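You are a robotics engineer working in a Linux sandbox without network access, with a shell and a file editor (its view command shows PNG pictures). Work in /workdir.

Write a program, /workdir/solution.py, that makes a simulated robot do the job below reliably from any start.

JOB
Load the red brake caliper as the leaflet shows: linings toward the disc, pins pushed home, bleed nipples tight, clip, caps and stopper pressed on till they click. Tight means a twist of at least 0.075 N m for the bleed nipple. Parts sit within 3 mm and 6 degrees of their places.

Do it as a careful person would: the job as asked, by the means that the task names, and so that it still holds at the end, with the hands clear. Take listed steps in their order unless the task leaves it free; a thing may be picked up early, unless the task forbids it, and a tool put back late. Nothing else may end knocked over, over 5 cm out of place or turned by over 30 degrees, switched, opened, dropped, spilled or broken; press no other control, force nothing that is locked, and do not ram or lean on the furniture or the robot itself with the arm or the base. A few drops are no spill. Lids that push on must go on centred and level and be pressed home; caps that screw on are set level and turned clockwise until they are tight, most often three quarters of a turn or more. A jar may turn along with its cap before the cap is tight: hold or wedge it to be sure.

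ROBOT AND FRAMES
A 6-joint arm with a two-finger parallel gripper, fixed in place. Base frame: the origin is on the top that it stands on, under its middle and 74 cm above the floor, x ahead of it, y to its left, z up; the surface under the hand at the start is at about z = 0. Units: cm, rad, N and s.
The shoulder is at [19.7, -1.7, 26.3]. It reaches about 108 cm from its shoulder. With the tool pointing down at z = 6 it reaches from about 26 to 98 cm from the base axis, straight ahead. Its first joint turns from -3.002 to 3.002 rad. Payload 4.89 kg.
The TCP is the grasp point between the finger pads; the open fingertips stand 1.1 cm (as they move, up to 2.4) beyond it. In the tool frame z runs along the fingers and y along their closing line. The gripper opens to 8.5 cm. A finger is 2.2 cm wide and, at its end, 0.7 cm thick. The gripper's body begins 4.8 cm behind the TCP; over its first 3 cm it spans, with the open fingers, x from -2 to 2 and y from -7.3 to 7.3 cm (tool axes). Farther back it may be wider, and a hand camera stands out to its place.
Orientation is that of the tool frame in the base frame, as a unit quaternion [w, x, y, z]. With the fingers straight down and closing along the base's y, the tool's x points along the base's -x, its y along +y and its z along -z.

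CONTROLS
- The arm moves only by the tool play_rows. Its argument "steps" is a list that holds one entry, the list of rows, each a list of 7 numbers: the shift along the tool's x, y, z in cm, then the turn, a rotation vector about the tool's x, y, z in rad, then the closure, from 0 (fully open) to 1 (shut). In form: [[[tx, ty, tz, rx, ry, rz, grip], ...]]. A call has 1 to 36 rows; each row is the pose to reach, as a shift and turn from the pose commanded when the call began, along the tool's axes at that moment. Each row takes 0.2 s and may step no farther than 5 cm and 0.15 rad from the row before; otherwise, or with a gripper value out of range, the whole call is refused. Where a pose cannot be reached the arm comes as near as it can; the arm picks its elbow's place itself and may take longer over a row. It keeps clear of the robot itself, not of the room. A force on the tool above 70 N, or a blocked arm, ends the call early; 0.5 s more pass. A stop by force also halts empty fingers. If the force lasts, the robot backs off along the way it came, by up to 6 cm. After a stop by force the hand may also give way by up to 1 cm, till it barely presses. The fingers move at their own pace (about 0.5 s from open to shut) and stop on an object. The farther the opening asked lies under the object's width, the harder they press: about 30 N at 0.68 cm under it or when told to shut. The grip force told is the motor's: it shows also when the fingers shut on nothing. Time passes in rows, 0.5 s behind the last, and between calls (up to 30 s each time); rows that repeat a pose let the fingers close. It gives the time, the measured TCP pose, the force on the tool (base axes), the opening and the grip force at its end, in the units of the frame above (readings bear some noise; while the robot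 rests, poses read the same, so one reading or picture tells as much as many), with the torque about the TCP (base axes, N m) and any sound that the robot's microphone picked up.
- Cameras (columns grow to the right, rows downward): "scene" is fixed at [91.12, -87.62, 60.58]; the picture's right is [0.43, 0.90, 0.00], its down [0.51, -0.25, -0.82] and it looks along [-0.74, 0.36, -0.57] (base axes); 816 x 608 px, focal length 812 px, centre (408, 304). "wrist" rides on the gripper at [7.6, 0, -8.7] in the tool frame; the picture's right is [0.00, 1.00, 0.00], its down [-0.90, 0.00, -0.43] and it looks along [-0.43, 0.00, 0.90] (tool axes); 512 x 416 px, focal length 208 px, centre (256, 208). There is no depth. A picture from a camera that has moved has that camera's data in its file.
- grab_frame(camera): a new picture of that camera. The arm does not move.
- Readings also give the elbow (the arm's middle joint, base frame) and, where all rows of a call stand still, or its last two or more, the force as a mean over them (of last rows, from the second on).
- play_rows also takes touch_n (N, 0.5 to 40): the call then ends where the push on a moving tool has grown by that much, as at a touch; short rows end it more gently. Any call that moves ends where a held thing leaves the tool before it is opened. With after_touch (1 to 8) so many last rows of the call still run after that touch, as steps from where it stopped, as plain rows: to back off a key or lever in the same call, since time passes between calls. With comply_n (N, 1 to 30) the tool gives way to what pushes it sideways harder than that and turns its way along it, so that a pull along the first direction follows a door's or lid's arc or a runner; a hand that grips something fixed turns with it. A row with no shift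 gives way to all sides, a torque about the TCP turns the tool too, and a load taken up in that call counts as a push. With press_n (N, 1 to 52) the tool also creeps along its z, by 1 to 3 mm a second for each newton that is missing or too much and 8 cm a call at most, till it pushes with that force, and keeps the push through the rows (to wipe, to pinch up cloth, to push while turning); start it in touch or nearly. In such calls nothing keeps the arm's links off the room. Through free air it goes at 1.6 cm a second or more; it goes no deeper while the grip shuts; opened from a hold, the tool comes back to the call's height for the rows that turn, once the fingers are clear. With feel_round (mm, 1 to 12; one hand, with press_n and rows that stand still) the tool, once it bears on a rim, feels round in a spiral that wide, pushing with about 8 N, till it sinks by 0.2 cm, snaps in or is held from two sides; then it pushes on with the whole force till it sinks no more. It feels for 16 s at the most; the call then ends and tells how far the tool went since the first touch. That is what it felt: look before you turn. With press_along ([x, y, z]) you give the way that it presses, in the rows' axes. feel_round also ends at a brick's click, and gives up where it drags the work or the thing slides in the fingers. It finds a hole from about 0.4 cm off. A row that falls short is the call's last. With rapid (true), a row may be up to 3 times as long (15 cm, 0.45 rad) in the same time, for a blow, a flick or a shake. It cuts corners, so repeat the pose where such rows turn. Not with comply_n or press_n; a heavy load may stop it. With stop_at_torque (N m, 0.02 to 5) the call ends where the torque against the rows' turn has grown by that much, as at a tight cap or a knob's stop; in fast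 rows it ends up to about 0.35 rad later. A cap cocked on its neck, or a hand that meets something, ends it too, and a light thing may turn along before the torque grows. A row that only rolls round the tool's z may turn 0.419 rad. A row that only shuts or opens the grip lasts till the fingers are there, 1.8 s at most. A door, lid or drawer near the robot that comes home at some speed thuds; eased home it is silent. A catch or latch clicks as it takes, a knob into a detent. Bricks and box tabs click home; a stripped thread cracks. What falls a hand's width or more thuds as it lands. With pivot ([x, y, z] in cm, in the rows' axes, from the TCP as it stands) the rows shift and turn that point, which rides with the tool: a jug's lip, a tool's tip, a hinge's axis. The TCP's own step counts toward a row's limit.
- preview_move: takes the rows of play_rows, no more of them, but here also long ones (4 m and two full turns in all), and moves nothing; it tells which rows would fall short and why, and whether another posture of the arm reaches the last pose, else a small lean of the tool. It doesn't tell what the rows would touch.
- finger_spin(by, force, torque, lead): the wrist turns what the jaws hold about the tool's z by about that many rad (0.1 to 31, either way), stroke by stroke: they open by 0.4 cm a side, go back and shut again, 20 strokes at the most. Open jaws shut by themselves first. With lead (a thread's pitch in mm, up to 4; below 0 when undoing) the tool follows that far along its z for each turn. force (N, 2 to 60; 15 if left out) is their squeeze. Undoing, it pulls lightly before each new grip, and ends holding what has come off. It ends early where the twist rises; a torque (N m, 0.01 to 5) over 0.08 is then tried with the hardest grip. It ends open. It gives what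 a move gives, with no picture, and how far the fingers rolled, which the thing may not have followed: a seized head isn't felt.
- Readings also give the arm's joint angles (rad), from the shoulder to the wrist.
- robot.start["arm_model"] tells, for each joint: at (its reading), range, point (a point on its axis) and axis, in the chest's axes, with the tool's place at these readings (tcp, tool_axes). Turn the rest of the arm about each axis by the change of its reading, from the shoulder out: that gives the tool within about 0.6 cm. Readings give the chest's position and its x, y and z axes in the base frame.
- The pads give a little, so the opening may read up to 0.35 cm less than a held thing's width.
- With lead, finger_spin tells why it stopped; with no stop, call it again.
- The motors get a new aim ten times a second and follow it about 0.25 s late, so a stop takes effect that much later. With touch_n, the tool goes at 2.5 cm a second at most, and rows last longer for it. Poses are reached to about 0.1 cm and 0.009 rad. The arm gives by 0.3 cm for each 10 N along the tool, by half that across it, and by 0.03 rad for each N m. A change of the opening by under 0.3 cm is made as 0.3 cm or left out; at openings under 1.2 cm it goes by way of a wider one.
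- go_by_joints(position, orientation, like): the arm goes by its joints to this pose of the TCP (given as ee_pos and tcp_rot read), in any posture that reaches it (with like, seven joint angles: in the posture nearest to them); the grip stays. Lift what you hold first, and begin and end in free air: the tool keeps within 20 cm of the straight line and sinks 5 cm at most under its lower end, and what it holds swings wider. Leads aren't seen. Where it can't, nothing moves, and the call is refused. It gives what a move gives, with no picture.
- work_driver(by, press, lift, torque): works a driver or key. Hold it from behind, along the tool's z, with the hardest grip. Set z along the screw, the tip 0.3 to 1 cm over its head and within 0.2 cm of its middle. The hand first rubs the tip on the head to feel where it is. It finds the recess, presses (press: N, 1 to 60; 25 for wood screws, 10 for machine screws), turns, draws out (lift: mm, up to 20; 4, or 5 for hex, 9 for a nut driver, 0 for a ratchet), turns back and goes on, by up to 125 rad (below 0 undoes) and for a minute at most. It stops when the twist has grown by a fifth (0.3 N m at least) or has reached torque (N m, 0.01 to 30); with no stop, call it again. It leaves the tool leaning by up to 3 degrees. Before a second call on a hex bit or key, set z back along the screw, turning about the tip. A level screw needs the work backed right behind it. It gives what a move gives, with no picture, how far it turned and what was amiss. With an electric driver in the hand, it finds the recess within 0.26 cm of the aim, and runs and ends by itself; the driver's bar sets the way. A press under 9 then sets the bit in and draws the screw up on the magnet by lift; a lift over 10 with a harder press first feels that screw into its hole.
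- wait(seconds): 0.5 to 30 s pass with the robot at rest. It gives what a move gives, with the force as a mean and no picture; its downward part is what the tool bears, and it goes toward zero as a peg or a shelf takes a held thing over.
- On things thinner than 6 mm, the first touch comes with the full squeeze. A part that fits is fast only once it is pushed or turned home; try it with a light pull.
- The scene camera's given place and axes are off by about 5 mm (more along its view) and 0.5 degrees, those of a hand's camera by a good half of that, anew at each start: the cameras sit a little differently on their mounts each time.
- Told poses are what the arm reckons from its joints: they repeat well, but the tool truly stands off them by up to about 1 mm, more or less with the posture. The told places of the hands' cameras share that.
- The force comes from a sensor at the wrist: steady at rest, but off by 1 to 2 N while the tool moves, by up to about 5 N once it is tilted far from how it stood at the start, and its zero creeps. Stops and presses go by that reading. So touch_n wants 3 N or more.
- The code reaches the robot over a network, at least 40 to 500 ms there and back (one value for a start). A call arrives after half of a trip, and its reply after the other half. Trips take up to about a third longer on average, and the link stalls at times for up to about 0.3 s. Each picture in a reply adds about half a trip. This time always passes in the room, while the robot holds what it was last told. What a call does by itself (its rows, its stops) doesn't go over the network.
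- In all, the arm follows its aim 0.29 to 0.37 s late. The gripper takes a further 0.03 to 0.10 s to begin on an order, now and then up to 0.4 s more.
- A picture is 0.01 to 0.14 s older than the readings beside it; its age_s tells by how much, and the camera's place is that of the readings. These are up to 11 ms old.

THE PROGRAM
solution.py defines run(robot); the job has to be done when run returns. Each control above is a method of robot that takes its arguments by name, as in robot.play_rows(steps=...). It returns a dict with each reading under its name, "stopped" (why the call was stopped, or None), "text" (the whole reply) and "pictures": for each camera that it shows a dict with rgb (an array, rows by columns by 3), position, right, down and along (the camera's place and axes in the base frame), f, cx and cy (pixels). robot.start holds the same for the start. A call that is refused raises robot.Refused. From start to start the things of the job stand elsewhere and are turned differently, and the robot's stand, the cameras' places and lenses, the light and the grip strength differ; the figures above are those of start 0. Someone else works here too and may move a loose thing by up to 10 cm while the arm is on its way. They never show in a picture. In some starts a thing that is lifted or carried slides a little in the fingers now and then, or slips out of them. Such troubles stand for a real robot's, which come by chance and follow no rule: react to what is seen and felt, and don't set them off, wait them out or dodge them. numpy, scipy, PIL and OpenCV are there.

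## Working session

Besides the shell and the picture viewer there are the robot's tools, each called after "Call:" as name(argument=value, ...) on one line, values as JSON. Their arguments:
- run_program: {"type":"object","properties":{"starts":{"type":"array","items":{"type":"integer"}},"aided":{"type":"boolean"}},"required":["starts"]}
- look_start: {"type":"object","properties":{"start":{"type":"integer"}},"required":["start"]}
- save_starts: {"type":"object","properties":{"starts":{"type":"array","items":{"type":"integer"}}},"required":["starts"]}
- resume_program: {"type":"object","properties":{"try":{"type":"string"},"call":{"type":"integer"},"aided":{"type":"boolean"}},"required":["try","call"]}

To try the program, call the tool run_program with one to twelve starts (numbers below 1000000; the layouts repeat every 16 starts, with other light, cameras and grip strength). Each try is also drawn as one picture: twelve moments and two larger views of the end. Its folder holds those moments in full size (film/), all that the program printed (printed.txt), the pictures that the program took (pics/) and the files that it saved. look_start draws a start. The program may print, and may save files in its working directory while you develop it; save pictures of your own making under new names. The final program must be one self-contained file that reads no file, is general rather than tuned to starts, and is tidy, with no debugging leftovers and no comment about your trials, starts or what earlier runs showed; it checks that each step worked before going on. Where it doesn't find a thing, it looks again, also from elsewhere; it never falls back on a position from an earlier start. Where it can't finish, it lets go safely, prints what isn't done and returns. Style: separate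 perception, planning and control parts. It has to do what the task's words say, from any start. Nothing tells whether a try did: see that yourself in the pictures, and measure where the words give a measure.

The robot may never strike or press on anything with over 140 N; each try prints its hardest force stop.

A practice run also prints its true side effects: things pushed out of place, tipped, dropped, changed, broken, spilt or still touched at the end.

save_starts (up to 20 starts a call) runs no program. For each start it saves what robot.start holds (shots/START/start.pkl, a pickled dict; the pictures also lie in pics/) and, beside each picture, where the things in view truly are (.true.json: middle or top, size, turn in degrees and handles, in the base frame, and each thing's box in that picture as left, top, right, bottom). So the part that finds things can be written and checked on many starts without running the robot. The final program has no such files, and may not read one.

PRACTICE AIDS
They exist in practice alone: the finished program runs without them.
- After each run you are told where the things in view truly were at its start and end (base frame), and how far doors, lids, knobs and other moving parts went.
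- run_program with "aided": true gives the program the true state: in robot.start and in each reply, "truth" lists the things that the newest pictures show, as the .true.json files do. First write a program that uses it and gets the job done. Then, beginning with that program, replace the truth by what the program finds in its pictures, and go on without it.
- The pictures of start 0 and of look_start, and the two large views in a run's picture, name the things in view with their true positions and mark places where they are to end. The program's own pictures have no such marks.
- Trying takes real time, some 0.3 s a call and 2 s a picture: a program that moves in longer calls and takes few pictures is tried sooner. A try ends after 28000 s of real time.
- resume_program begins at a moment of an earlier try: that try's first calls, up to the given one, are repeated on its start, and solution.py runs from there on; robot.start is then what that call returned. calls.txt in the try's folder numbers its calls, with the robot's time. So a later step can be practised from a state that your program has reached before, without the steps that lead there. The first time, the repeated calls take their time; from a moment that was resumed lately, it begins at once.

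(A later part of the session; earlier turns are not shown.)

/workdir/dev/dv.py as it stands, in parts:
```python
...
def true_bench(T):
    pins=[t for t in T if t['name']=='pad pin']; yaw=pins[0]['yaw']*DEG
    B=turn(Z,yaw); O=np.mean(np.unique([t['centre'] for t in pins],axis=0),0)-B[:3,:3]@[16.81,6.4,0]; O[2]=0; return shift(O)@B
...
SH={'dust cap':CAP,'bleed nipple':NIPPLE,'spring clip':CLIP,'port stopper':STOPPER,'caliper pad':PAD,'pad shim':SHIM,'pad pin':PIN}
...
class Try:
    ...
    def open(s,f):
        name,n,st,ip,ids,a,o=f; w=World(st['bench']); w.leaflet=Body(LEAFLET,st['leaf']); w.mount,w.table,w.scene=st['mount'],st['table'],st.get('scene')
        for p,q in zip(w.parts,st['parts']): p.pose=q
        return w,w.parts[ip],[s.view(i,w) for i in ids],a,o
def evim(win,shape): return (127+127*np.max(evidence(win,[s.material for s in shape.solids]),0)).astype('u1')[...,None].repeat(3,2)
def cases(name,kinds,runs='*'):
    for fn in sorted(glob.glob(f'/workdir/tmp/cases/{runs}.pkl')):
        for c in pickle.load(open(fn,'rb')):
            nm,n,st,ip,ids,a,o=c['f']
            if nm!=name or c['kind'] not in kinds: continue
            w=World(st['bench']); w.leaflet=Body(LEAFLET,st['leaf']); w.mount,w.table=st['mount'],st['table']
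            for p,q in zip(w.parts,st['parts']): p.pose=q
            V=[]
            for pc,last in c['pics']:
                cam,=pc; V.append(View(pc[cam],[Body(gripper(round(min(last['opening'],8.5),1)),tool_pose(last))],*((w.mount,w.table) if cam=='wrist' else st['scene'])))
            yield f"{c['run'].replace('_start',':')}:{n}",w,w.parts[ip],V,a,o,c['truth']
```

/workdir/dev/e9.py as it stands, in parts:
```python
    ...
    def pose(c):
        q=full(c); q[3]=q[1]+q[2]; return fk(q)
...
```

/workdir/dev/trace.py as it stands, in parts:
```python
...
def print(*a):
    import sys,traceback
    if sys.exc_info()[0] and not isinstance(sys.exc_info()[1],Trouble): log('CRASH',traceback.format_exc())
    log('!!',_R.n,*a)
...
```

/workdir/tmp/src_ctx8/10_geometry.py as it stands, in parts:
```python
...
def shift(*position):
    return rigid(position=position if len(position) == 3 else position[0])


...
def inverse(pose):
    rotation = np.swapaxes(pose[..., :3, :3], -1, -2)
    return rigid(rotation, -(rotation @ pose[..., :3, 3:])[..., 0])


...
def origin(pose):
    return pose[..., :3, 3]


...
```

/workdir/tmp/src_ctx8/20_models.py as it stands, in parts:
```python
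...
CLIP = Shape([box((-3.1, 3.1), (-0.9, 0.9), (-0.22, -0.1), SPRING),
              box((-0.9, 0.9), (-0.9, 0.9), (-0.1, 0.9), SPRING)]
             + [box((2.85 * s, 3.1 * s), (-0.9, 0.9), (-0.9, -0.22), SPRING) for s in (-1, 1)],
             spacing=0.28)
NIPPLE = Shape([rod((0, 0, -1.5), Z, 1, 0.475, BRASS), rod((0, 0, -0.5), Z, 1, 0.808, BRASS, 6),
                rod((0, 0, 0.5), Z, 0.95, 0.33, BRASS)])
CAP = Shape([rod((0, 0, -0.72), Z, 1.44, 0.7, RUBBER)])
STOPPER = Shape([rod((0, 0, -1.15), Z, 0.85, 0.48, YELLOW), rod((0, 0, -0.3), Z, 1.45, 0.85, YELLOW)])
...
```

```bash
cd /workdir; cat src/40_plan.py | sed -n 1,300p
```

```text
# ======================================================================================
# Planning
# ======================================================================================

OPEN = 8.5
POINTING_DOWN = turn(X, np.pi)


def upright(position, heading):
    """Tool poses that point straight down, with the camera toward the heading."""
    return shift(position) @ turn(Z, heading) @ POINTING_DOWN


def tilt(tools):
    return np.arccos(np.clip(-tools[..., 2, 2], -1, 1))


class Kinematics:
    """Closed-form postures of the arm: elbow up, wrist ahead of the forearm."""
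    MAST = np.array([-9, -16, 0])

    def __init__(self, start):
        model, chest = start["arm_model"], np.array(start["chest position"])
        used = np.any(model["axis"], axis=1)
        axes, points = unit(np.array(model["axis"])[used]), np.array(model["point"])[used] + chest
        wrist = points[4] + axes[4] * dot(points[5] - points[4], axes[4])
        self.limits, self.shoulder = np.array(model["range"])[used], points[0]
        self.offset = dot(wrist - points[0], axes[1])
        self.upper, self.fore, self.link = length(np.cross(
            [points[2] - points[1], points[3] - points[2], wrist - points[3]], axes[1]))
        self.hand = length(model["tcp"] + chest - wrist)
        self.axes, self.points, self.used, self.start = axes, points, used, start

    def tool(self, joints):
        """The tool's pose at some joint readings."""
        pose, angles = np.eye(4), (joints - self.start["joint angles"])[self.used]
        for axis, point, angle in zip(self.axes, self.points, angles):
            pose = pose @ shift(point) @ turn(axis, angle) @ shift(-point)
        return pose @ tool_pose(self.start)

    def unfolding(self, joints):
        """Short hops of the joints that bring an elbow from behind round the mast and up."""
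        stops = ((joints[0], -1.25, 0.95), (0, -1.25, 0.95), (0, -0.1, 1.5))
        for swing, lean, bend in stops if joints[1] < -1 else ():
            goal = np.r_[swing, lean, 0, bend, lean + bend, joints[5:]]
            yield from np.linspace(joints, goal, int(np.abs(goal - joints).max() / 0.4) + 2)[1:]
            joints = goal

    def posture(self, tools):
        """For tool poses: the reach to spare (cm), the wrist's roll, and points on the links."""
        along = tools[..., :3, 2]
        wrist = origin(tools) - self.hand * along
        radial = wrist - self.shoulder
        radius = np.maximum(length(radial[..., :2]), self.offset)
        swing = np.arctan2(radial[..., 1], radial[..., 0]) - np.arcsin(self.offset / radius)
        outward = np.stack([np.cos(swing), np.sin(swing), 0 * swing], -1)
        across = np.cross(Z, outward)
        link = unit(np.cross(along, across))
        knuckle = wrist - self.link * link
        ahead, up = dot(knuckle - self.shoulder, outward), knuckle[..., 2] - self.shoulder[2]
        bend = np.arccos(np.clip((ahead ** 2 + up ** 2 - self.upper ** 2 - self.fore ** 2)
                                 / (2 * self.upper * self.fore), -1, 1))
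        lean = np.arctan2(ahead, up) - np.arctan2(self.fore * np.sin(bend),
                                                  self.upper + self.fore * np.cos(bend))
        pitch = lean + bend + np.arctan2(link[..., 2], dot(link, outward))
        roll = np.arctan2(dot(tools[..., :3, 0], np.cross(link, along)),
                          -dot(tools[..., :3, 0], link))
        joints = np.stack([swing, lean, bend, pitch, np.arccos(dot(along, across)), roll], -1)
        room = np.minimum(joints - self.limits[:, 0], self.limits[:, 1] - joints)
        forearm = knuckle - self.offset * across
        to_mast = (self.MAST - self.shoulder)[:2]
        nearest = np.clip(outward[..., :2] @ to_mast, self.upper * np.sin(lean), ahead)
        camera = origin(tools) + 8 * (tools[..., :3, 0] - along)
        spare = np.min([(room - (0.05, 0.05, 0.15, 0.05, 0.05, 0.05)).min(-1) * 20,
                        length(nearest[..., None] * outward[..., :2] - to_mast) - 10.3,
                        length((camera - self.MAST)[..., :2]) - 19, ahead - 16, radius - 27,
                        (3.35 - bend - 0.3 * pitch) * 20, (0.88 - np.abs(dot(along, across))) * 20], 0)
        links = np.stack([wrist + 5 * along, wrist, knuckle, (knuckle + forearm) / 2, forearm], -2)
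        return spare, roll, links


@lru_cache(maxsize=None)
def hand_points(opening):
    """Points on the fingers, closely set, and points on the rest of the hand."""
    fingers = [solid for solid in gripper(opening).solids if solid.corners[:, 2].max() > -0.5]
    rest = [solid for solid in gripper(opening).solids if solid not in fingers]
    close = np.concatenate([np.r_[solid.corners, solid.skin_samples(0.45)[:, :3]]
                            for solid in fingers]
                           + [solid.edge_samples(0.25)[:, :3] for solid in fingers[::2]])
    wide = np.concatenate([np.r_[solid.corners, solid.skin_samples(1.1)[:, :3]] for solid in rest])
    return close, wide[wide[:, 2] > -15]


class Terrain:
    """A map of how high things stand on the bench, also widened by several margins."""
    CELL, REACH = 0.1, np.array([54, 40])
    MARGINS = np.array([0, 0.1, 0.2, 0.4, 0.7, 1.2])

    def __init__(self, bench, bodies):
        self.bench, self.to_map = bench, shift(*self.REACH, 0) @ inverse(bench)
        self.height = np.zeros(np.round(2 * self.REACH / self.CELL).astype(int), np.float32)
        for body in [Body(NEIGHBOURS, bench), *bodies]:
            for solid in body.shape.solids:
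                self._raise(self.to_map @ body.pose, solid)
            if body.shape is BENCH:
                self.bare = cv2.erode(self.height, np.ones((5, 5), np.uint8))

    def _raise(self, pose, solid):
        corners = transform(pose, solid.corners)
        cells = corners[:, 1::-1] / self.CELL - 0.5
        left, top, width, height = cv2.boundingRect(np.round(cells).astype(np.int32))
        rows = np.arange(max(top, 0), min(top + height, self.height.shape[0]))
        cols = np.arange(max(left, 0), min(left + width, self.height.shape[1]))
        if not (len(rows) and len(cols)):
            return
        inside = np.zeros((len(rows), len(cols)), np.uint8)
        outline = cv2.convexHull(np.round((cells - (cols[0], rows[0])) * 16).astype(np.int32))
        cv2.fillConvexPoly(inside, outline, 1, shift=4)
        roof = np.full(inside.shape, corners[:, 2].max())
        normals = rotate(pose, solid.planes[:, :3])
        for (a, b, c), gap in zip(normals, solid.planes[:, 3] - normals @ origin(pose)):
            if c > 0.2:
                roof = np.minimum(roof, -((a * (rows[:, None] + 0.5) + b * (cols + 0.5))
                                          * self.CELL + gap) / c)
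        patch = self.height[rows[0]:rows[-1] + 1, cols[0]:cols[-1] + 1]
        np.maximum(patch, roof * inside, out=patch, casting="unsafe")

    @cached_property
    def widened(self):
        layers, layer = [], self.height
        for step in range(round(self.MARGINS[-1] / self.CELL) + 1):
            if np.isclose(self.MARGINS, step * self.CELL).any():
                layers.append(layer)
            layer = cv2.dilate(layer, cv2.getStructuringElement(
                cv2.MORPH_RECT if step % 2 else cv2.MORPH_CROSS, (3, 3)))
        return layers

    @cached_property
    def arm_layer(self):
        return ndimage.maximum_filter(self.height, 100) + 8.5

    @cached_property
    def narrowed(self):
        return cv2.erode(self.height, np.ones((5, 5), np.uint8))

    def room(self, level):
        """A layer that tells how far it is to anything higher than a level."""
        return ndimage.distance_transform_edt(self.height <= level) * self.CELL

    def _cells(self, points):
        points = transform(self.to_map, points.reshape(-1, 3)).reshape(points.shape)
        cells = np.clip((points[..., :2] / self.CELL).astype(int), 0,
                        np.subtract(self.height.shape, 1))
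        return cells[..., 0] * self.height.shape[1] + cells[..., 1], points[..., 2]

    def above(self, points, layer):
        """How far points stand over one of the layers."""
        cells, heights = self._cells(points)
        return heights - layer.ravel()[cells]

    def grade(self, poses, points, headroom):
        """How many of the margins some points keep at each pose; none means that they collide."""
        def kept(poses):
            cells, heights = self._cells(transform(poses, points))
            return sum((heights - layer.ravel()[cells]).min(-1) > headroom for layer in self.widened)

        return in_batches(kept, poses, 100000 // len(points))


class Planner:
    """Finds postures, paths and viewpoints that keep clear of the terrain."""

    def __init__(self, start):
        self.arm, self.shunned = Kinematics(start), []
        view = View(start["pictures"]["wrist"])
        self.lens = inverse(tool_pose(start)) @ view.told
        self.sight = View(start["pictures"]["wrist"], mount=inverse(view.told) @ self.lens)
        hidden = self.sight.render([Body(gripper(OPEN), np.eye(4))])[1] == HAND
        self.clear_pixels = ndimage.distance_transform_edt(np.pad(~hidden, 1))[1:-1, 1:-1]

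    def headroom(self, terrain, tools, opening, load=None):
        """How far the hand, its load and the arm stand over whatever is near them."""
        close, wide = hand_points(opening)
        points = np.r_[close[::6], wide[::2]]
        if load is not None:
            points = np.r_[points, transform(load.pose, load.shape.corners),
                           transform(load.pose, load.shape.skin[::4, :3])]
        hand = in_batches(lambda some: terrain.above(transform(some, points),
                                                     terrain.widened[-1]).min(-1), tools)
        return np.minimum(hand, terrain.above(self.arm.posture(tools)[2], terrain.arm_layer).min(-1))

    def line(self, start, goal, stride=4.0):
        """Poses along a straight line; the tool turns the way that the wrist allows."""
        ends = np.array([start, goal])
        swings = unit(np.cross(-Z, ends[:, :3, 2])) * tilt(ends)[:, None]
        level = inverse(twist(np.c_[0 * swings, swings])) @ ends
        headings = np.arctan2(level[:, 1, 0], level[:, 0, 0])
        short = (headings[1] - headings[0] + np.pi) % (2 * np.pi) - np.pi
        for spin in (short, short - np.copysign(2 * np.pi, short)):
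            count = max(length(origin(goal) - origin(start)) / stride,
                        np.hypot(spin, length(swings[1] - swings[0])) / 0.135, 1)
            t = np.linspace(0, 1, int(np.ceil(count)) + 1)[:, None]
            path = twist(np.c_[origin(start) * (1 - t) + origin(goal) * t,
                               swings[0] * (1 - t) + swings[1] * t])
            path = path @ upright((0, 0, 0), headings[0] + spin * t[:, 0])
            if np.abs(np.diff(self.arm.posture(path)[1])).max() < 1:
                break
        return path[1:]

    def routes(self, terrain, start, goal, opening, load=None):
        """Ways to a pose: straight if that is free, else up, across and down, or by a detour."""
        def join(stops, stride=4.0):
            legs = [self.line(a, b, stride) for a, b in zip(stops, stops[1:])]
            return np.concatenate([np.r_[leg, leg[-1:]] for leg in legs])

        def lacking(stops):
            return 1.2 - self.headroom(terrain, join(stops, 1.5), opening, load).min()

        if lacking([start, goal]) <= 0 and self.arm.posture(self.line(start, goal))[0].min() > -0.5:
            yield join([start, goal])
        top = max(start[2, 3], goal[2, 3])
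        first, last = [shift(0, 0, top - end[2, 3]) @ end for end in (start, goal)]
        hub = origin(terrain.bench @ shift(0, -14, top))
        for stops in ([first, last], [first, rigid(first[:3, :3], origin(last)), last],
                      [first, rigid(last[:3, :3], origin(first)), last],
                      [first, rigid(first[:3, :3], hub), rigid(last[:3, :3], hub), last]):
            lift = shift(0, 0, max(lacking(stops), 0))
            path = join([start, *lift @ np.array(stops), goal])
            if self.arm.posture(path)[0].min() > min(self.arm.posture(start)[0], 0) - 1:
                yield path

    def distaste(self, tools):
        """A cost for tool poses close to those that went wrong before."""
        cost = np.zeros(tools.shape[:-2])
        for other in self.shunned:
            apart = length(origin(tools) - origin(other)) / 2 + length(
                (tools - other)[..., :3, :3].reshape(cost.shape + (9,))) / 0.6
            cost += 4 * np.exp(-apart ** 2)
        return cost

    def allows(self, terrain, tools):
        """Which poses the open hand can take up in free air."""
        good = (self.arm.posture(tools)[0] > 0.5) & (self.distaste(tools) < 1)
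        good[good] = self.headroom(terrain, tools[good], OPEN) > 1.5
        return good

    def lookouts(self, start):
        """Poses high above the table, in an arc round the robot that begins near the hand."""
        bearings = np.linspace(1.3, -1.3, 5) * np.copysign(1, start[1, 3])
        return turn(Z, bearings) @ upright((55, 0, 45), np.pi)

    def aimed(self, frame, heading, pitch, distance):
        """The tool pose whose camera looks at the origin of a frame; angles are in degrees."""
        return (frame @ upright((0, 0, 0), heading * DEG) @ turn(Y, pitch * DEG)
                @ shift(-origin(self.lens @ shift(0, 0, distance))))

    def viewpoints(self, terrain, cover, start, spots, heights, count, whole):
        """Tool poses that show the spots from near by and from different sides.

        `cover` is what may hide them. With `whole`, pictures that hold them all are preferred.
        """
        low, high = spots.min(0) - 9, spots.max(0) + 9
        places = np.array(list(itertools.product(*np.linspace(low[:2], high[:2], 9).T, heights)))
        places[:, 2] += spots[:, 2].mean()
        sights = places[:, None] - spots
        rays = spots + np.linspace(0.02, 0.6, 24)[:, None, None, None] * sights
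        seen = cover.above(rays, cover.height).min(0) > 0
        tools = upright(places, circle(12)[:, None]) @ shift(-origin(self.lens))
        good = self.allows(terrain, tools)
        if not good.any():
            raise Lost("found no place to look from")
        tools, place = tools[good], np.nonzero(good)[1]
        pixels = self.sight.project(transform(inverse(tools), spots))[0]
        cols, rows = np.moveaxis(np.clip(pixels, 0, self.sight.size - 1).astype(int), -1, 0)
        framed = self.clear_pixels[rows, cols] > 10
        worth = framed * (seen[place] + 0.02) * (12 / length(sights[place])) ** 2
        if whole:
            worth *= framed.mean(1, keepdims=True) ** 4
        sights = unit(sights[place])
        gains = (np.eye(3) - sights[..., None] * sights[..., None, :]) * worth[..., None, None]
        rolls = self.arm.posture(tools)[1] - self.arm.posture(start)[1]
        known, chosen = 0.03 * np.eye(3), []
        for _ in range(count):
            effort = 0.3 / count * np.abs(rolls[:, None] - np.r_[0, rolls[chosen]]).min(1)
            best = np.argmax(np.log(np.linalg.det(known + gains)).mean(1) - effort)
            known, gains[place == place[best]] = known + gains[best], 0
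            chosen.append(best)
        chosen.sort(key=lambda index: rolls[index])
        return tools[chosen if abs(rolls[chosen[0]]) < abs(rolls[chosen[-1]]) else chosen[::-1]]
```

```bash
cd /workdir; cat src/42_grips.py; cat dev/t_find.py; cat dev/trace.py; cat dev/t_lying.py
```

```text
@dataclass
class Grasp:
    """How to take a part."""
    tool: np.ndarray
    held: np.ndarray            # the part's pose in the tool frame
    width: float
    opening: float

    def holds(self, opening):
        """Whether fingers that stop at an opening have the part between them."""
        slack = 0.04 * self.width
        return max(self.width - 0.5 - slack, 0.08) < opening < self.width + 0.35 + slack


@dataclass
class Place:
    """Where to let go of a part, and how to get it there."""
    pose: np.ndarray
    toll: float                 # the cost of what is left to do from there
    way: np.ndarray
    run_up: float               # from how far before it the part is moved by feel
    caught: float               # how far before it the part may come to a stop
    gap: float | None = None    # None where the part is only laid down for a better grip


class GripPlanner:
    """Chooses how to take a part so that it can be put in, by way of the table if need be."""
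    NARROWNESS = np.array([np.inf, 6, 3, 1.2, 0.3, 0, 0])

    def __init__(self, planner, world, part):
        self.planner, self.terrain, self.stores = planner, world.terrain(part), world.free_stores(part)
        self.kind, self.seat, self.way = kind, seat, way = part.kind, part.seat, part.way
        (self.grips, self.widths, flaws), self.stages = kind.grips, []
        self.flaws = flaws + 2.5 * (self.widths[:, None] == part.misses).sum(1)
        self.seats = [Place(shift(-gap * way) @ seat, 3 * (gap - kind.releases[0]), way,
                            kind.entry + 0.6 - gap, kind.caught - gap, gap) for gap in kind.releases]

    def crowding(self, terrain, tools, opening):
        """A cost for how close the hand comes to anything."""
        close, wide = hand_points(round(opening, 2))
        fingers = terrain.grade(tools, close, 0.07)
        cost, free = self.NARROWNESS[fingers], fingers > 0
        body = terrain.grade(tools[free], wide, 0.35)
        cost[free] += self.NARROWNESS[np.maximum(body - 1, np.minimum(body, 1))]
        return cost

    def strain(self, tools, level=1):
        """A cost for slanted poses, and for those at the end of the arm's reach."""
        cost = 0.6 * (tilt(tools) / (45 * DEG)) ** 2 + level * (tools[..., 2, 1] / 0.26) ** 2
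        spare, _, links = self.planner.arm.posture(tools)
        spare = np.minimum(spare, self.planner.arm.posture(shift(0, 0, 7) @ tools)[0])
        clear = self.terrain.above(links, self.terrain.arm_layer).min(-1) > 0
        cost += np.clip(2 - spare, 0, 2) + self.planner.distaste(tools)
        return np.where(clear & (spare > 0), cost, np.inf)

    def costs(self, grips, widths, pose, around=None):
        """Per grip and symmetry: the cost of holding the part at a pose, and the best opening.

        To take the part, the open fingers have to keep clear of the terrain `around` it.
        """
        terrain, level, plays = self.terrain, *((1, (0.7, 1.4)) if around else (4, (0.5,)))
        tools = pose @ self.kind.symmetries @ grips[:, None]
        costs, openings = np.full(tools.shape[:2], np.inf), np.zeros(tools.shape[:2])
        fair = (tilt(tools) < 66 * DEG) & (np.abs(tools[..., 2, 1]) < 0.6 / level)
        for width in np.unique(widths):
            tips = list(itertools.product((-1.1, 1.1), (-width / 2, width / 2), [fingertip(width)]))
            chosen = fair & (widths == width)[:, None]
            chosen[chosen] = terrain.grade(tools[chosen], np.array(tips), 0.07) > 0
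            costs[chosen] = self.strain(tools[chosen], level)
            chosen &= costs < np.inf
            choices = np.clip(width + np.array(plays), 1.3, OPEN)
            opened = np.array([self.crowding(around or terrain, tools[chosen], choice)
                               for choice in choices])
            costs[chosen] += np.maximum(self.crowding(terrain, tools[chosen], width), opened.min(0))
            openings[chosen] = choices[opened.argmin(0)]
        return costs, openings

    def free_spot(self):
        """A bare place on the table in front of the caliper."""
        spots = transform(self.terrain.bench, np.mgrid[-14:18, -20:-11, :1].reshape(3, -1).T)
        room = self.terrain.above(spots, -self.terrain.room(0))
        return spots[np.argmax(np.minimum(room, 7) - 0.03 * length(spots - origin(self.seat)))]

    def resting_places(self):
        """Where the part can be laid down: on the table, or on or in one of its racks."""
        kind, spot = self.kind, self.free_spot()
        poses = [shift(spot) @ turn(Z, heading) @ rest for rest in kind.rests
                 for heading in circle(1 if kind.turns > 2 and rest[2, 2] > 0.9 else 8)]
        poses += [self.terrain.bench @ perch for perch in kind.perches]
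        return ([Place(pose, 0, -Z, 1.2, 1.1) for pose in poses]
                + [Place(store, 0, -Z, 2.6, 0.9) for store in self.stores])

    def add_stages(self, ahead):
        """Adds resting places. Tells for each grip what then lies ahead of it at the least."""
        places = self.resting_places()
        places += [replace(place, pose=shift(0, 0, 0.5) @ place.pose, toll=1.5) for place in places]
        holds = np.array([self.costs(self.grips, self.widths, place.pose)[0].min(1)
                          for place in places])
        takes = np.tile(holds[:len(places) // 2], (2, 1)) + self.flaws
        for _ in range(3):
            tolls = (takes + ahead).min(1) + [4 + place.toll for place in places]
            ahead = np.minimum(ahead, (holds + tolls[:, None]).min(0))
        self.stages = [replace(place, toll=toll) for place, toll in zip(places, tolls)]
        return ahead

    def direct_costs(self):
        """For each grip, the cost of putting the part straight into its seat."""
        return np.min([self.costs(self.grips, self.widths, place.pose)[0].min(1) + place.toll
                       for place in self.seats], 0)

    def grasp(self, pose, around):
        """The best way to take the part from a pose, or None."""
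        grips, widths, flaws = self.grips, self.widths, self.flaws
        if self.kind.turns > 2:
            pose = pose @ turn(Z, np.arctan2(pose[2, 1], pose[2, 0]))
        costs, openings = self.costs(grips, widths, pose, around)
        first = costs.min(1) + flaws
        if first.min() == np.inf:
            return None
        ahead = self.direct_costs()
        if (first + ahead).min() > first.min() + (ahead + flaws).min() + 4:
            ahead = self.add_stages(ahead)
        best = np.argmin(first + ahead)
        if first[best] + ahead[best] == np.inf:
            return None
        turned = costs[best].argmin()
        return Grasp(pose @ self.kind.symmetries[turned] @ grips[best], inverse(grips[best]),
                     widths[best], openings[best, turned])

    def pulls(self, pose):
        """Shifts that bring the part to where it is easier to take, the best first."""
        terrain, feet = self.terrain, transform(pose, self.kind.shape.feet)
        ways = rotate(terrain.bench @ turn(Z, circle(16)), X)
        pulls = np.concatenate([size * ways for size in (2, 2 + 0.7 * self.kind.shape.radius)])
        paths = feet + np.linspace(0.2, 1, 5)[:, None, None, None] * pulls[:, None]
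        jams = (terrain.above(paths, terrain.height) < -0.25).mean((0, 2))
        rooms = terrain.above(paths[-1] * (1, 1, 0), -terrain.room(0)).clip(0, 2).mean(1)
        takes = [(self.costs(self.grips, self.widths, shift(pull) @ pose)[0].min(1) + self.flaws).min()
                 for pull in pulls]
        costs = (np.minimum(takes, 14) + 8 * jams ** 0.5 + 20 * jams - rooms
                 + 0.4 * length(origin(pose) + pulls - self.free_spot()))
        return pulls[np.argsort(costs)]

    def drag(self, pose, around):
        """A pose with the shut fingertips on top of the part, and the way to pull it."""
        top = origin(pose) - self.terrain.above(origin(pose), around.widened[1]) * Z
        leans = np.concatenate([turn(axis, np.arange(-60, 61, 15) * DEG) for axis in (X, Y)])
        tips = (upright(top, circle(16))[:, None] @ leans).reshape(-1, 4, 4)
        contacts = np.array(list(itertools.product((-0.9, 0, 0.9), (-0.5, 0, 0.5), [fingertip(0)])))
        heights = tips[:, 2, :3] @ contacts.T
        tip, contact = np.nonzero(heights < heights.min(1, keepdims=True) + 0.01)
        tools = tips[tip] @ shift(-contacts[contact])
        plans = []
        for rank, pull in enumerate(self.pulls(pose)[:12]):
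            costs = np.max([self.strain(moved, 0.2) + 1.5 * self.crowding(self.terrain, moved, 0)
                            for moved in shift(np.outer((0, 0.5, 1), pull))[:, None] @ tools], 0)
            costs += 0.7 * rank + length(contacts[contact, :2])
            plans.append((costs.min(), tools[costs.argmin()], pull))
        cost, tool, pull = min(plans, key=lambda plan: plan[0])
        if cost == np.inf:
            raise Trouble("found no way to take it")
        return tool, pull

    def place(self, grasp, places):
        """The best of some places for a part as it now sits in the hand, or None."""
        costs = np.array([self.costs(inverse(grasp.held)[None], np.array([grasp.width]),
                                     place.pose)[0][0] + place.toll for place in places])
        best, turned = np.unravel_index(costs.argmin(), costs.shape)
        if costs.min() == np.inf:
            return None
        return replace(places[best], pose=places[best].pose @ self.kind.symmetries[turned])

    def rest(self, grasp):
        """The best place to lay the part down as it now sits in the hand, or None."""
        if not self.stages:
            self.add_stages(self.direct_costs())
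        return self.place(grasp, self.stages)

    def way_in(self, place):
        """The poses through which the part goes to a place, from where it can meet nothing."""
        gap, aside = self.kind.lead_in
        if place.gap is None or not aside:
            return [shift(-place.run_up * place.way) @ place.pose, place.pose]
        across = self.terrain.bench[:3, 1]
        aside *= across * np.sign(origin(self.seat - self.terrain.bench) @ across)
        return [shift(aside - back * place.way) @ place.pose
                for back in (place.run_up, gap - place.gap)] + [place.pose]

    def offsets(self, way):
        """Sideways shifts to try where the part meets a rim, the smallest first."""
        across = np.array([np.cross(self.terrain.bench[:3, 0], way), self.terrain.bench[:3, 0]])
        return np.concatenate([radius * rotate(turn(Z, circle(count)), X)[:, :2] @ across
                               for radius, count in ((0, 1), (0.13, 6), (0.26, 10), (0.39, 12))])

    def easiest(self, tools, opening):
        """The least crowded and least strained of some tool poses."""
        costs = (self.strain(tools) + np.minimum(self.crowding(self.terrain, tools, opening), 50)
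                 + 0.15 * self.planner.arm.posture(tools)[1] ** 2)
        if costs.min() == np.inf:
            raise Trouble(f"cannot reach the {self.kind.name}")
        return tools[costs.argmin()]

    def over(self, point, opening):
        """A pose from straight above, with the fingertips at a point."""
        tools = self.terrain.bench[:3, :3] @ upright((0, 0, 0), circle(24))[:, :3, :3]
        return self.easiest(rigid(tools, point) @ shift(0, 0, -fingertip(opening)), opening)

    def poke(self):
        """The pose in which the shut fingers touch the part when it is home."""
        crown = origin(self.seat @ shift(0, 0, self.kind.crown))
        if self.way[2] < -0.5:
            return self.over(crown, 0)
        heading = np.arctan2(self.way[1], self.way[0])
        return self.easiest(upright(crown - 1.1 * self.way + (fingertip(0) - 0.7) * Z,
                                    heading + circle(2)), 0)


from dv import *
LF=pickle.load(open('/workdir/tmp/leaf.pkl','rb')); ims=[]
for run in DATA:
    st,V,B,fixed=setup(run); T=B@inverse(true_bench(st['truth'])); t0=time.time()
    vs=[v for v in V if v.tag in('cal','survey')]; bodies=fixed+[Body(LEAFLET,LF[run])]
    tr={(t['name'],tuple(t['centre'])) for v in vs for t in v.truth or []}; o=[]
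    for n,k in(('spring clip',1),('port stopper',1),('bleed nipple',2),('dust cap',2)):
        sh=SH[n]; ter=Terrain(B,bodies); R=[]
        for s in sightings(sh,vs,bodies,ter,k+3):
            p,q=examine(sh,vs,bodies,ter,s,.25*sh.radius)
            if p is not None: R.append((q,p))
        R.sort(key=lambda r:-r[0]); C=[transform(T,np.array([c]))[0] for m,c in tr if m==n]
        good=[min([length(origin(p)-c) for c in C]+[9])<.5 for q,p in R]
        o.append(n[-4:]+' '+' '.join('%.2f%s'%(q,'*'*int(g)) for (q,p),g in zip(R,good)))
        for (q,p),g in zip(R,good):
            if q>.3 and not g and len(ims)<60:
                W=best_views(vs,origin(p),5,bodies,1)
                if W: ims.append(label(crop(W[0],origin(p),5,160,[Body(sh,p)]),run[-2:]+' %.0f,%.0f,%.0f '%tuple(origin(inverse(B)@p))+'%.2f'%q))
        bodies=bodies+[Body(sh,p) for q,p in R[:k]]
    print(run[-2:],' | '.join(o),'%.1fs'%(time.time()-t0))
if ims: show(ims,10)

_NAMES={'pad':'caliper pad','shim':'pad shim','pin':'pad pin','clip':'spring clip','bleed nipple':'bleed nipple','cap':'dust cap','stopper':'port stopper'}
_R=None; _W=None; _fits=None; _TB=None
def print(*a):
    import sys,traceback
    if sys.exc_info()[0] and not isinstance(sys.exc_info()[1],Trouble): log('CRASH',traceback.format_exc())
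    log('!!',_R.n,*a)
def _b3(p): return origin(inverse(_W.bench.pose)@p)
def _truth(part,pose,far=99):
    c=[t for t in _R.truth or [] if t['name']==_NAMES[part.kind.name]]
    if not c or _TB is None or pose is None: return ''
    d=[origin(inverse(_TB)@shift(t['centre']))-_b3(pose) for t in c]; i=np.argmin(length(np.array(d)))
    return f'truth-est {d[i]} t{c[i].get("tilt",0)}'+' far'*bool(length(d[i])>far)
def _wrap(cls,name,after):
    f=getattr(cls,name)
    def g(self,*a,**k):
        try: o=f(self,*a,**k)
        except Trouble as e:
            if cls is not Hand: log(' ',_R.n,name,'raised',e)
            raise
        after(self,o,*a,**k); return o
    setattr(cls,name,g)
def _state(w): return dict(bench=w.bench.pose,leaf=w.leaflet.pose,mount=w.mount,table=w.table,scene=w.overview and (inverse(w.overview.told)@w.overview.camera,w.overview.table),parts=[p.pose for p in w.parts])
def _fit(name):
    def after(w,o,part,views,*a):
        ids=[v.id for v in (views if isinstance(views,list) else [views])]
        _pk.dump((name,_R.n,_state(w),w.parts.index(part),ids,[getattr(x,'__dict__',x) for x in a],o),_fits); _fits.flush()
        if name=='candidates': log(' ',_R.n,name,part.kind.name,*['%s %.2f'%(_b3(p).round(1),r) for p,r in o[:4]]); return
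        if o[0] is None: log(' ',_R.n,name,None); return
        d=untwist(inverse(part.pose)@o[0]) if part.pose is not None else np.zeros(6)
        (name!='fit_held' or length(d)>1e-4 or 'far' in _truth(part,o[0],.3)) and log(' ',_R.n,name,part.kind.name,_b3(o[0]),'z',(inverse(w.bench.pose)@o[0])[:3,2],'r=%s'%(o[1] and round(float(o[1]),2)),'moved %.2f %.0fdeg'%(length(d[:3]),length(d[3:] if part.kind.turns<3 else d[3:5])/DEG),_truth(part,o[0]))
    _wrap(World,name,after)
for _n in('candidates','fit_lying','fit_held'): _fit(_n)
def _viewed(s,v): v.id=_R.n
_wrap(Scout,'view',_viewed)
def _learned(w,o,views):
    global _W,_TB
    _W=w; log('bench',origin(w.bench.pose),'agree %.2f'%o,len(views),'mount',untwist(w.mount))
    pins=[t for t in _R.start.get('truth') or [] if t['name']=='pad pin']
    if pins:
        B=turn(Z,pins[0]['yaw']*DEG); O=np.mean(np.unique([t['centre'] for t in pins],axis=0),0)-B[:3,:3]@[16.81,6.4,0]; O[2]=0; _TB=shift(O)@B
_wrap(World,'learn_bench',_learned)
def _hs(h): return '%s F%s w%.2f'%(_b3(h.pose) if _W else '',(h.force-h.unloaded).round(1),h.opening)
_wrap(Hand,'advance',lambda h,o,goal,*a:o or log('   ',_R.n,'blocked %.2f before'%length(origin(goal-h.pose)),_hs(h)))
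_wrap(Hand,'press',lambda h,o,*a:log('   ',_R.n,'press',_b3(o),'clicks',h.clicks))
_wrap(Hand,'spin',lambda h,o,*a:log('   ',_R.n,'spin',o,_hs(h),h.stopped))
_wrap(Hand,'play',lambda h,o,*a,**k:(h.short and log('   ',_R.n,'SHORT',_hs(h),[v[:150] for k,v in _R.last.items() if k.startswith('out of')]),_R.last.get('heard') and log('   ',_R.n,'heard',_R.last['heard'])))
_wrap(GripPlanner,'grasp',lambda p,g,*a:log(' ',_R.n,'grasp',g and '%s tilt %.0f w%.1f o%.1f'%(_b3(g.tool),tilt(g.tool)/DEG,g.width,g.opening),'stages' if p.stages else ''))
_wrap(GripPlanner,'place',lambda p,o,g,*a:log(' ',_R.n,'place',o and '%s gap %s tilt %.0f'%(_b3(o.pose),o.gap,tilt(o.pose@inverse(g.held))/DEG),'w%.2f'%_R.last['opening']))
_wrap(Fitting,'carry_out',lambda f,o:log('HOME',f.kind.name,_R.n,'t=%.0f'%_R.last['clock'],'gap %.2f'%f.part.gap()))
_wrap(Fitting,'poke',lambda f,o,t:log(' ',_R.n,'poke',_b3(t),f.part.fast,'gap %.2f'%f.part.gap()))
_wrap(Scout,'survey',lambda s,o:log('surveyed',_R.n,'t=%.0f'%_R.last['clock'],'leaflet',untwist(inverse(_W.bench.pose)@_W.leaflet.pose)[[0,1,5]]))
_wrap(Scout,'side_view',_viewed)
_run=run
def run(robot):
    global _R,_fits
    _R=Rec(robot); _fits=open('fits.pkl','wb')
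    try: _run(_R)
    except Cap: log('CRASH cap')
    except Exception:
        import traceback; log('CRASH',traceback.format_exc())
    log('END',_R.n,'t=%.0f'%_R.last['clock'],'cpu %.0f'%_t.process_time(),'rss',__import__('resource').getrusage(0).ru_maxrss//1024)
_wrap(GripPlanner,'drag',lambda p,o,*a:log(' ',_R.n,'DRAG',_b3(o[0]),'tilt %.0f'%(tilt(o[0])/DEG),rotate(inverse(_W.bench.pose),o[1])))
_wrap(Fitting,'graze',lambda f,o,g:log(' ',_R.n,'graze %.2f'%(f.hand.pose[2,3]-g.tool[2,3])))
_wrap(Fitting,'set_down',lambda f,o,p:log(' ',_R.n,'SET_DOWN'))
"""fit_lying on stored cases: t_lying.py kind[,kind] tag ; compares with tmp/ly_<prev>.pkl"""
from dv import *
import multiprocessing as mp
cv2.setNumThreads(1)
def job(fn):
    out={}
    for key,w,p,V,a,o,tr in cases('fit_lying',sys.argv[1].split(','),os.path.basename(fn)[:-4]):
        near=min([length(t[0]-origin(p.pose)) for t in tr],default=99)
        others=[origin(q.pose) for q in w.of(p.kind) if q is not p and q.pose is not None]
        tr=[t for t in tr if all(length(t[0]-q)>1 for q in others)]
        near=min([length(t[0]-origin(p.pose)) for t in tr],default=99)
        pose,r=w.fit_lying(p,V)
        err=99 if pose is None else min([length(t[0]-origin(pose)) for t in tr],default=99)
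        out[key]=(p.kind.name,near,err,r,None if pose is None else inverse(w.bench.pose)@pose)
    return out
if __name__=='__main__':
    with mp.Pool(2) as P: R={k:v for o in P.imap(job,sorted(glob.glob('/workdir/tmp/cases/*.pkl'))) for k,v in o.items()}
    pickle.dump(R,open(f'/workdir/tmp/ly_{sys.argv[2]}.pkl','wb'))
    old=pickle.load(open(f'/workdir/tmp/ly_{sys.argv[3]}.pkl','rb')) if len(sys.argv)>3 else {}
    for kind in sys.argv[1].split(','):
        A=np.array([v[1:4] for v in R.values() if v[0]==kind]); g=A[:,1]<.45
        print(kind,len(A),'near<5:',(A[:,0]<5).sum(),'good',g.sum(),'good&sure',(g&(A[:,2]>.3)).sum(),'good&<likely',(g&(A[:,2]<.18)).sum(),'bad&sure',(~g&(A[:,2]>.3)).sum(),'bad&likely',(~g&(A[:,2]>.18)).sum(),'median err %.3f'%np.median(A[g,1]))
    for k,(kind,near,err,r,L) in R.items():
        if (err<.45 and r<.22) or (err>=.45 and (r>.18 or near<4)):
            print(k,kind,'near %.1f err %.2f r %.2f'%(near,err,r),L is not None and (origin(L).round(1),L[:3,1].round(2)),'| was %.2f %.2f'%old[k][2:4] if k in old else '')
```

```bash
cd /workdir; for s in 98 109; do echo == $s; grep -n 'cap' runs/032_start$s/log.txt | cut -c1-200 | head -24; done
```

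```text
== 98
6:  32 candidates cap [29.6  8.3  0.7] 0.52 [-17.6   1.3   4.8] 0.39 [ 24.2 -14.1   0.7] 0.39
7:  32 candidates cap [-17.6   1.3   4.8] 0.39 [ 24.2 -14.1   0.7] 0.39
111:  541 fit_lying cap [29.57  8.23  0.8 ] z [-0.  0.  1.] r=0.8 moved 0.06 1deg truth-est [-0.06  0.07  0.  ] t0
114:  551 CHAOS cap [21.79  6.92  7.26]
115:!! 552 cap: chaos
116:  558 fit_lying cap [27.88 10.48  0.7 ] z [-0.97 -0.24 -0.  ] r=0.35 moved 3.83 125deg truth-est [0.03 0.02 0.1 ] t0
117:  564 fit_lying cap [27.89 10.5   0.8 ] z [-0.  0.  1.] r=0.77 moved 0.10 92deg truth-est [0.02 0.   0.  ] t0
122:  592 fit_lying cap [5.53 3.71 9.07] z [-0.01 -0.01  1.  ] r=0.91 moved 0.10 1deg truth-est [-0.02 -0.01  0.03] t0
123:HOME cap 592 t=1290 gap -0.03
124:  598 fit_lying cap [-18.76   1.48   2.36] z [-0.    1.    0.06] r=-0.43 moved 2.70 14deg 
125:  606 candidates cap [-1.3 -0.2  8.7] 0.31 [-0.1 -0.8  8.1] 0.30 [-0.8  6.5  1.4] 0.24 [-1.3  0.   9.3] 0.22
126:  612 fit_lying cap [-0.61 -0.59  7.84] z [0.13 0.5  0.86] r=0.25 moved 1.12 154deg 
128:  624 fit_lying cap [-1.32  6.47  1.4 ] z [ 0.01  1.   -0.06] r=0.11 moved 0.52 1deg 
129:  648 candidates cap [-1.5  0.3  9.5] 0.35 [ 24.1 -14.1   0.8] 0.34 [-0.3 -1.5  9.3] 0.27 [-1.5  0.2  8.7] 0.24
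130:  654 fit_lying cap [-0.18  0.89  8.02] z [-0.97 -0.05  0.23] r=0.34 moved 2.07 95deg truth-est [5.69 2.81 1.08] t0
133:!! 654 cap: found no way to take it
134:  660 fit_lying cap [-0.01  0.99  8.13] z [-0.99 -0.01 -0.15] r=0.36 moved 0.23 22deg truth-est [5.52 2.71 0.97] t0
135:  668 candidates cap [-0.5  0.6  7.6] 0.33 [-0.1 -0.8  7.9] 0.24 [ 0.6  1.1 10.1] 0.23 [ 0.7 -0.8  8.1] 0.20
138:  686 fit_lying cap [0.82 0.83 7.57] z [0.07 1.   0.04] r=0.35 moved 2.50 126deg truth-est [4.69 2.87 1.53] t0
139:  710 candidates cap [-1.6  0.3  9.6] 0.37 [ 24.2 -14.1   0.7] 0.34 [0.  0.8 8.1] 0.30 [ 0.1 -1.5  9.5] 0.22
140:  716 fit_lying cap [-0.57  0.63  8.07] z [ 0.22 -0.61  0.76] r=0.13 moved 1.89 86deg truth-est [6.08 3.07 1.03] t0
141:  722 fit_lying cap [ 24.14 -14.11   0.8 ] z [-0.  0.  1.] r=0.73 moved 0.08 0deg truth-est [0.07 0.01 0.  ] t0
144:  732 CHAOS cap [ 24.67 -14.31  13.22]
146:!! 733 cap: chaos
== 109
6:  34 candidates cap [ 4.  11.8  0.7] 0.59 [6.2 7.6 1.3] 0.41 [-18.3   1.2   4.7] 0.38
7:  34 candidates cap [6.2 7.6 1.3] 0.41 [-18.3   1.2   4.7] 0.38
112:  542 fit_lying cap [ 4.04 11.78  0.8 ] z [-0.  0.  1.] r=0.85 moved 0.06 2deg truth-est [-0.03  0.02  0.  ] t0
115:  553 CHAOS cap [ 5.43  6.2  13.12]
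116:!! 554 cap: chaos
117:  560 fit_lying cap [6.36 9.25 0.83] z [0.93 0.17 0.32] r=0.19 moved 4.22 98deg truth-est [-0.25 -0.65 -0.13] t87
118:  566 fit_lying cap [6.17 8.65 0.94] z [0.06 0.96 0.27] r=0.39 moved 0.64 77deg truth-est [-0.06 -0.05 -0.24] t87
125:  610 fit_lying cap [5.49 3.66 9.17] z [-0.01 -0.    1.  ] r=0.9 moved 0.17 1deg truth-est [0.02 0.04 0.13] t0
130:  629 fit_lying cap [5.47 3.69 9.08] z [-0.    0.01  1.  ] r=0.87 moved 0.05 1deg truth-est [0.04 0.01 0.02] t0
131:HOME cap 629 t=1350 gap -0.02
132:  635 fit_lying cap [6.13 6.93 1.28] z [-0.01  0.98  0.19] r=-0.0 moved 0.66 83deg truth-est [-3.72 -0.73  0.02] t90
133:  643 candidates cap [-0.6 -0.9  7.3] 0.31 [-0.9  0.8  7.6] 0.30 [-3.3  0.2  6.4] 0.30 [-0.7  0.8  7.7] 0.29
134:  649 fit_lying cap [-0.57 -0.9   7.35] z [ 0.99  0.02 -0.1 ] r=0.37 moved 0.05 177deg truth-est [6.08 4.6  1.75] t0
137:!! 649 cap: found no way to take it
139:  664 candidates cap [-0.5  0.8  7.9] 0.27 [-0.3 -0.7  7.9] 0.26 [-1.   0.7  8.1] 0.22 [-0.5 -0.6  7.9] 0.22
142:  682 fit_lying cap [-1.05  0.86  7.03] z [0.9  0.05 0.43] r=0.46 moved 1.03 105deg truth-est [6.56 2.84 2.07] t0
145:!! 682 cap: found no way to take it
146:  688 fit_lying cap [-1.15  0.9   7.3 ] z [ 0.87 -0.01  0.49] r=0.49 moved 0.29 5deg truth-est [6.66 2.8  1.8 ] t0
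150:  703 fit_lying cap [-0.98  0.87  7.69] z [ 0.7  -0.02  0.71] r=0.34 moved 1.57 16deg truth-est [ 3.39  5.33 -6.39] t90
151:  711 candidates cap [-0.3 -0.7  7.8] 0.26 [-0.7  0.6  8. ] 0.23 [-1.3  0.5  9.2] 0.23 [1.5 0.8 8.8] 0.21
152:  717 fit_lying cap [-0.73 -0.83  7.95] z [0.26 0.41 0.87] r=0.27 moved 0.45 18deg truth-est [ 3.14  7.03 -6.65] t90
153:  723 fit_lying cap [-1.3  -0.06  9.73] z [-0.78 -0.06 -0.62] r=0.41 moved 1.98 118deg truth-est [ 3.71  6.26 -8.43] t90
155:!! 726 cap: it has been moved
156:  734 fit_lying cap [-0.2  -1.51  9.47] z [-1.   -0.01 -0.02] r=0.06 moved 1.84 42deg truth-est [ 5.71  5.21 -0.37] t0
```

```bash
cd /workdir; cat dev/mk_cases.py dev/ed.py; ls tmp/cases | wc -l; du -sh tmp/cases runs; df -h . | tail -1
```

```text
"""extracts fit_lying / fit_held cases with truth into tmp/cases/"""
from dv import *
import os
os.makedirs('/workdir/tmp/cases',exist_ok=True)
NAME={v:k for k,v in SH.items()}
for run in sys.argv[1:]:
    T=Try(run); tr=T.R[0][2].get('truth')
    if not tr: continue
    TB=true_bench(tr); seen=set(); out=[]
    for f in T.F:
        if f[0]=='candidates': continue
        w,p,V,a,o=T.open(f)
        if p.shape not in(PAD,SHIM,PIN,CLIP): continue
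        fix=w.bench.pose@inverse(TB)
        tt=[(origin(fix@shift(t['centre'])),t.get('tilt',0),t.get('yaw')) for v in V for t in v.truth or [] if t['name']==NAME[p.shape]]
        key=(f[0],p.kind.name,*np.round(origin(p.pose)/.5),*np.round(p.pose[:3,2]*3))
        if key in seen: continue
        seen.add(key)
        out.append(dict(run=run,f=f,pics=[(T.R[i][2]['pictures'],next(o for n,k,o in T.R[i::-1] if not isinstance(o,str) and 'ee_pos' in o)) for i in f[4]],truth=tt,kind=p.kind.name))
        for k,(pc,last) in enumerate(out[-1]['pics']): out[-1]['pics'][k]=(pc,{k:last[k] for k in('opening','ee_pos','tcp_rot')})
    pickle.dump(out,open(f'/workdir/tmp/cases/{run}.pkl','wb')); print(run,len(out)); del T
"""sub(file, old, new): exact single replacement in src"""
def sub(f,a,b):
    import glob
    f=glob.glob(f'/workdir/src/{f}*')[0] if '/' not in f else f
    s=open(f).read(); assert s.count(a)==1,(f,s.count(a),a[:60]); open(f,'w').write(s.replace(a,b))
def between(f,a,b,new):
    import glob
    f=glob.glob(f'/workdir/src/{f}*')[0] if '/' not in f else f
    s=open(f).read(); assert s.count(a)==1,(f,s.count(a),a[:60]); i=s.index(a); j=s.index(b,i+1) if b else len(s); open(f,'w').write(s[:i]+new+s[j:])
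15
1.3G	tmp/cases
17G	runs
/dev/vda        252G   20G   62G  25% /
```

```bash
cd /workdir/dev; cat > mk_small.py <<'EOF'
"""extracts candidates / fit_lying cases of small parts with truth into tmp/small/"""
from dv import *
os.makedirs('/workdir/tmp/small',exist_ok=True)
NAME={v:k for k,v in SH.items()}
for run in sys.argv[1:]:
    T=Try(run); tr=T.R[0][2].get('truth')
    if not tr: continue
    TB=true_bench(tr); seen=set(); out=[]
    for f in T.F:
        if f[0]=='fit_held' or f[1]>900: continue
        w,p,V,a,o=T.open(f)
        if p.shape not in(CAP,NIPPLE,STOPPER,CLIP): continue
        fix=w.bench.pose@inverse(TB)
        tt=[(origin(fix@shift(t['centre'])),t.get('tilt',0),t.get('yaw')) for v in V for t in v.truth or [] if t['name']==NAME[p.shape]]
        if f[0]=='fit_lying':
            key=(f[0],p.kind.name,*np.round(origin(p.pose)/.5),*np.round(p.pose[:3,2]*3))
            if key in seen: continue
            seen.add(key)
        elif f[1]<60 and p.shape is not CAP: continue
        out.append(dict(run=run,f=f,pics=[(T.R[i][2]['pictures'],next(o for n,k,o in T.R[i::-1] if not isinstance(o,str) and 'ee_pos' in o)) for i in f[4]],truth=tt,kind=p.kind.name))
        for k,(pc,last) in enumerate(out[-1]['pics']): out[-1]['pics'][k]=(pc,{k:last[k] for k in('opening','ee_pos','tcp_rot')})
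    pickle.dump(out,open(f'/workdir/tmp/small/{run}.pkl','wb')); print(run,len(out),end='; '); del T
EOF
sed -i "s#def cases(name,kinds,runs='\*'):#def cases(name,kinds,runs='*',folder='cases'):#; s#/workdir/tmp/cases/{runs}.pkl#/workdir/tmp/{folder}/{runs}.pkl#" dv.py
for r in $(ls ../runs | grep -E '^03[12]_' | grep -v 031_start109); do python3 mk_small.py $r; done; du -sh ../tmp/small
```

```text
031_start100 21; 031_start101 20; 031_start102 21; 031_start103 21; 031_start104 21; 031_start106 19; 031_start107 28; 031_start96 19; 031_start97 21; 031_start98 19; 031_start99 24; 032_start101 32; 032_start103 22; 032_start107 34; 032_start109 55; 032_start110 34; 032_start111 32; 032_start96 37; 032_start98 54; 1.2G	../tmp/small
```

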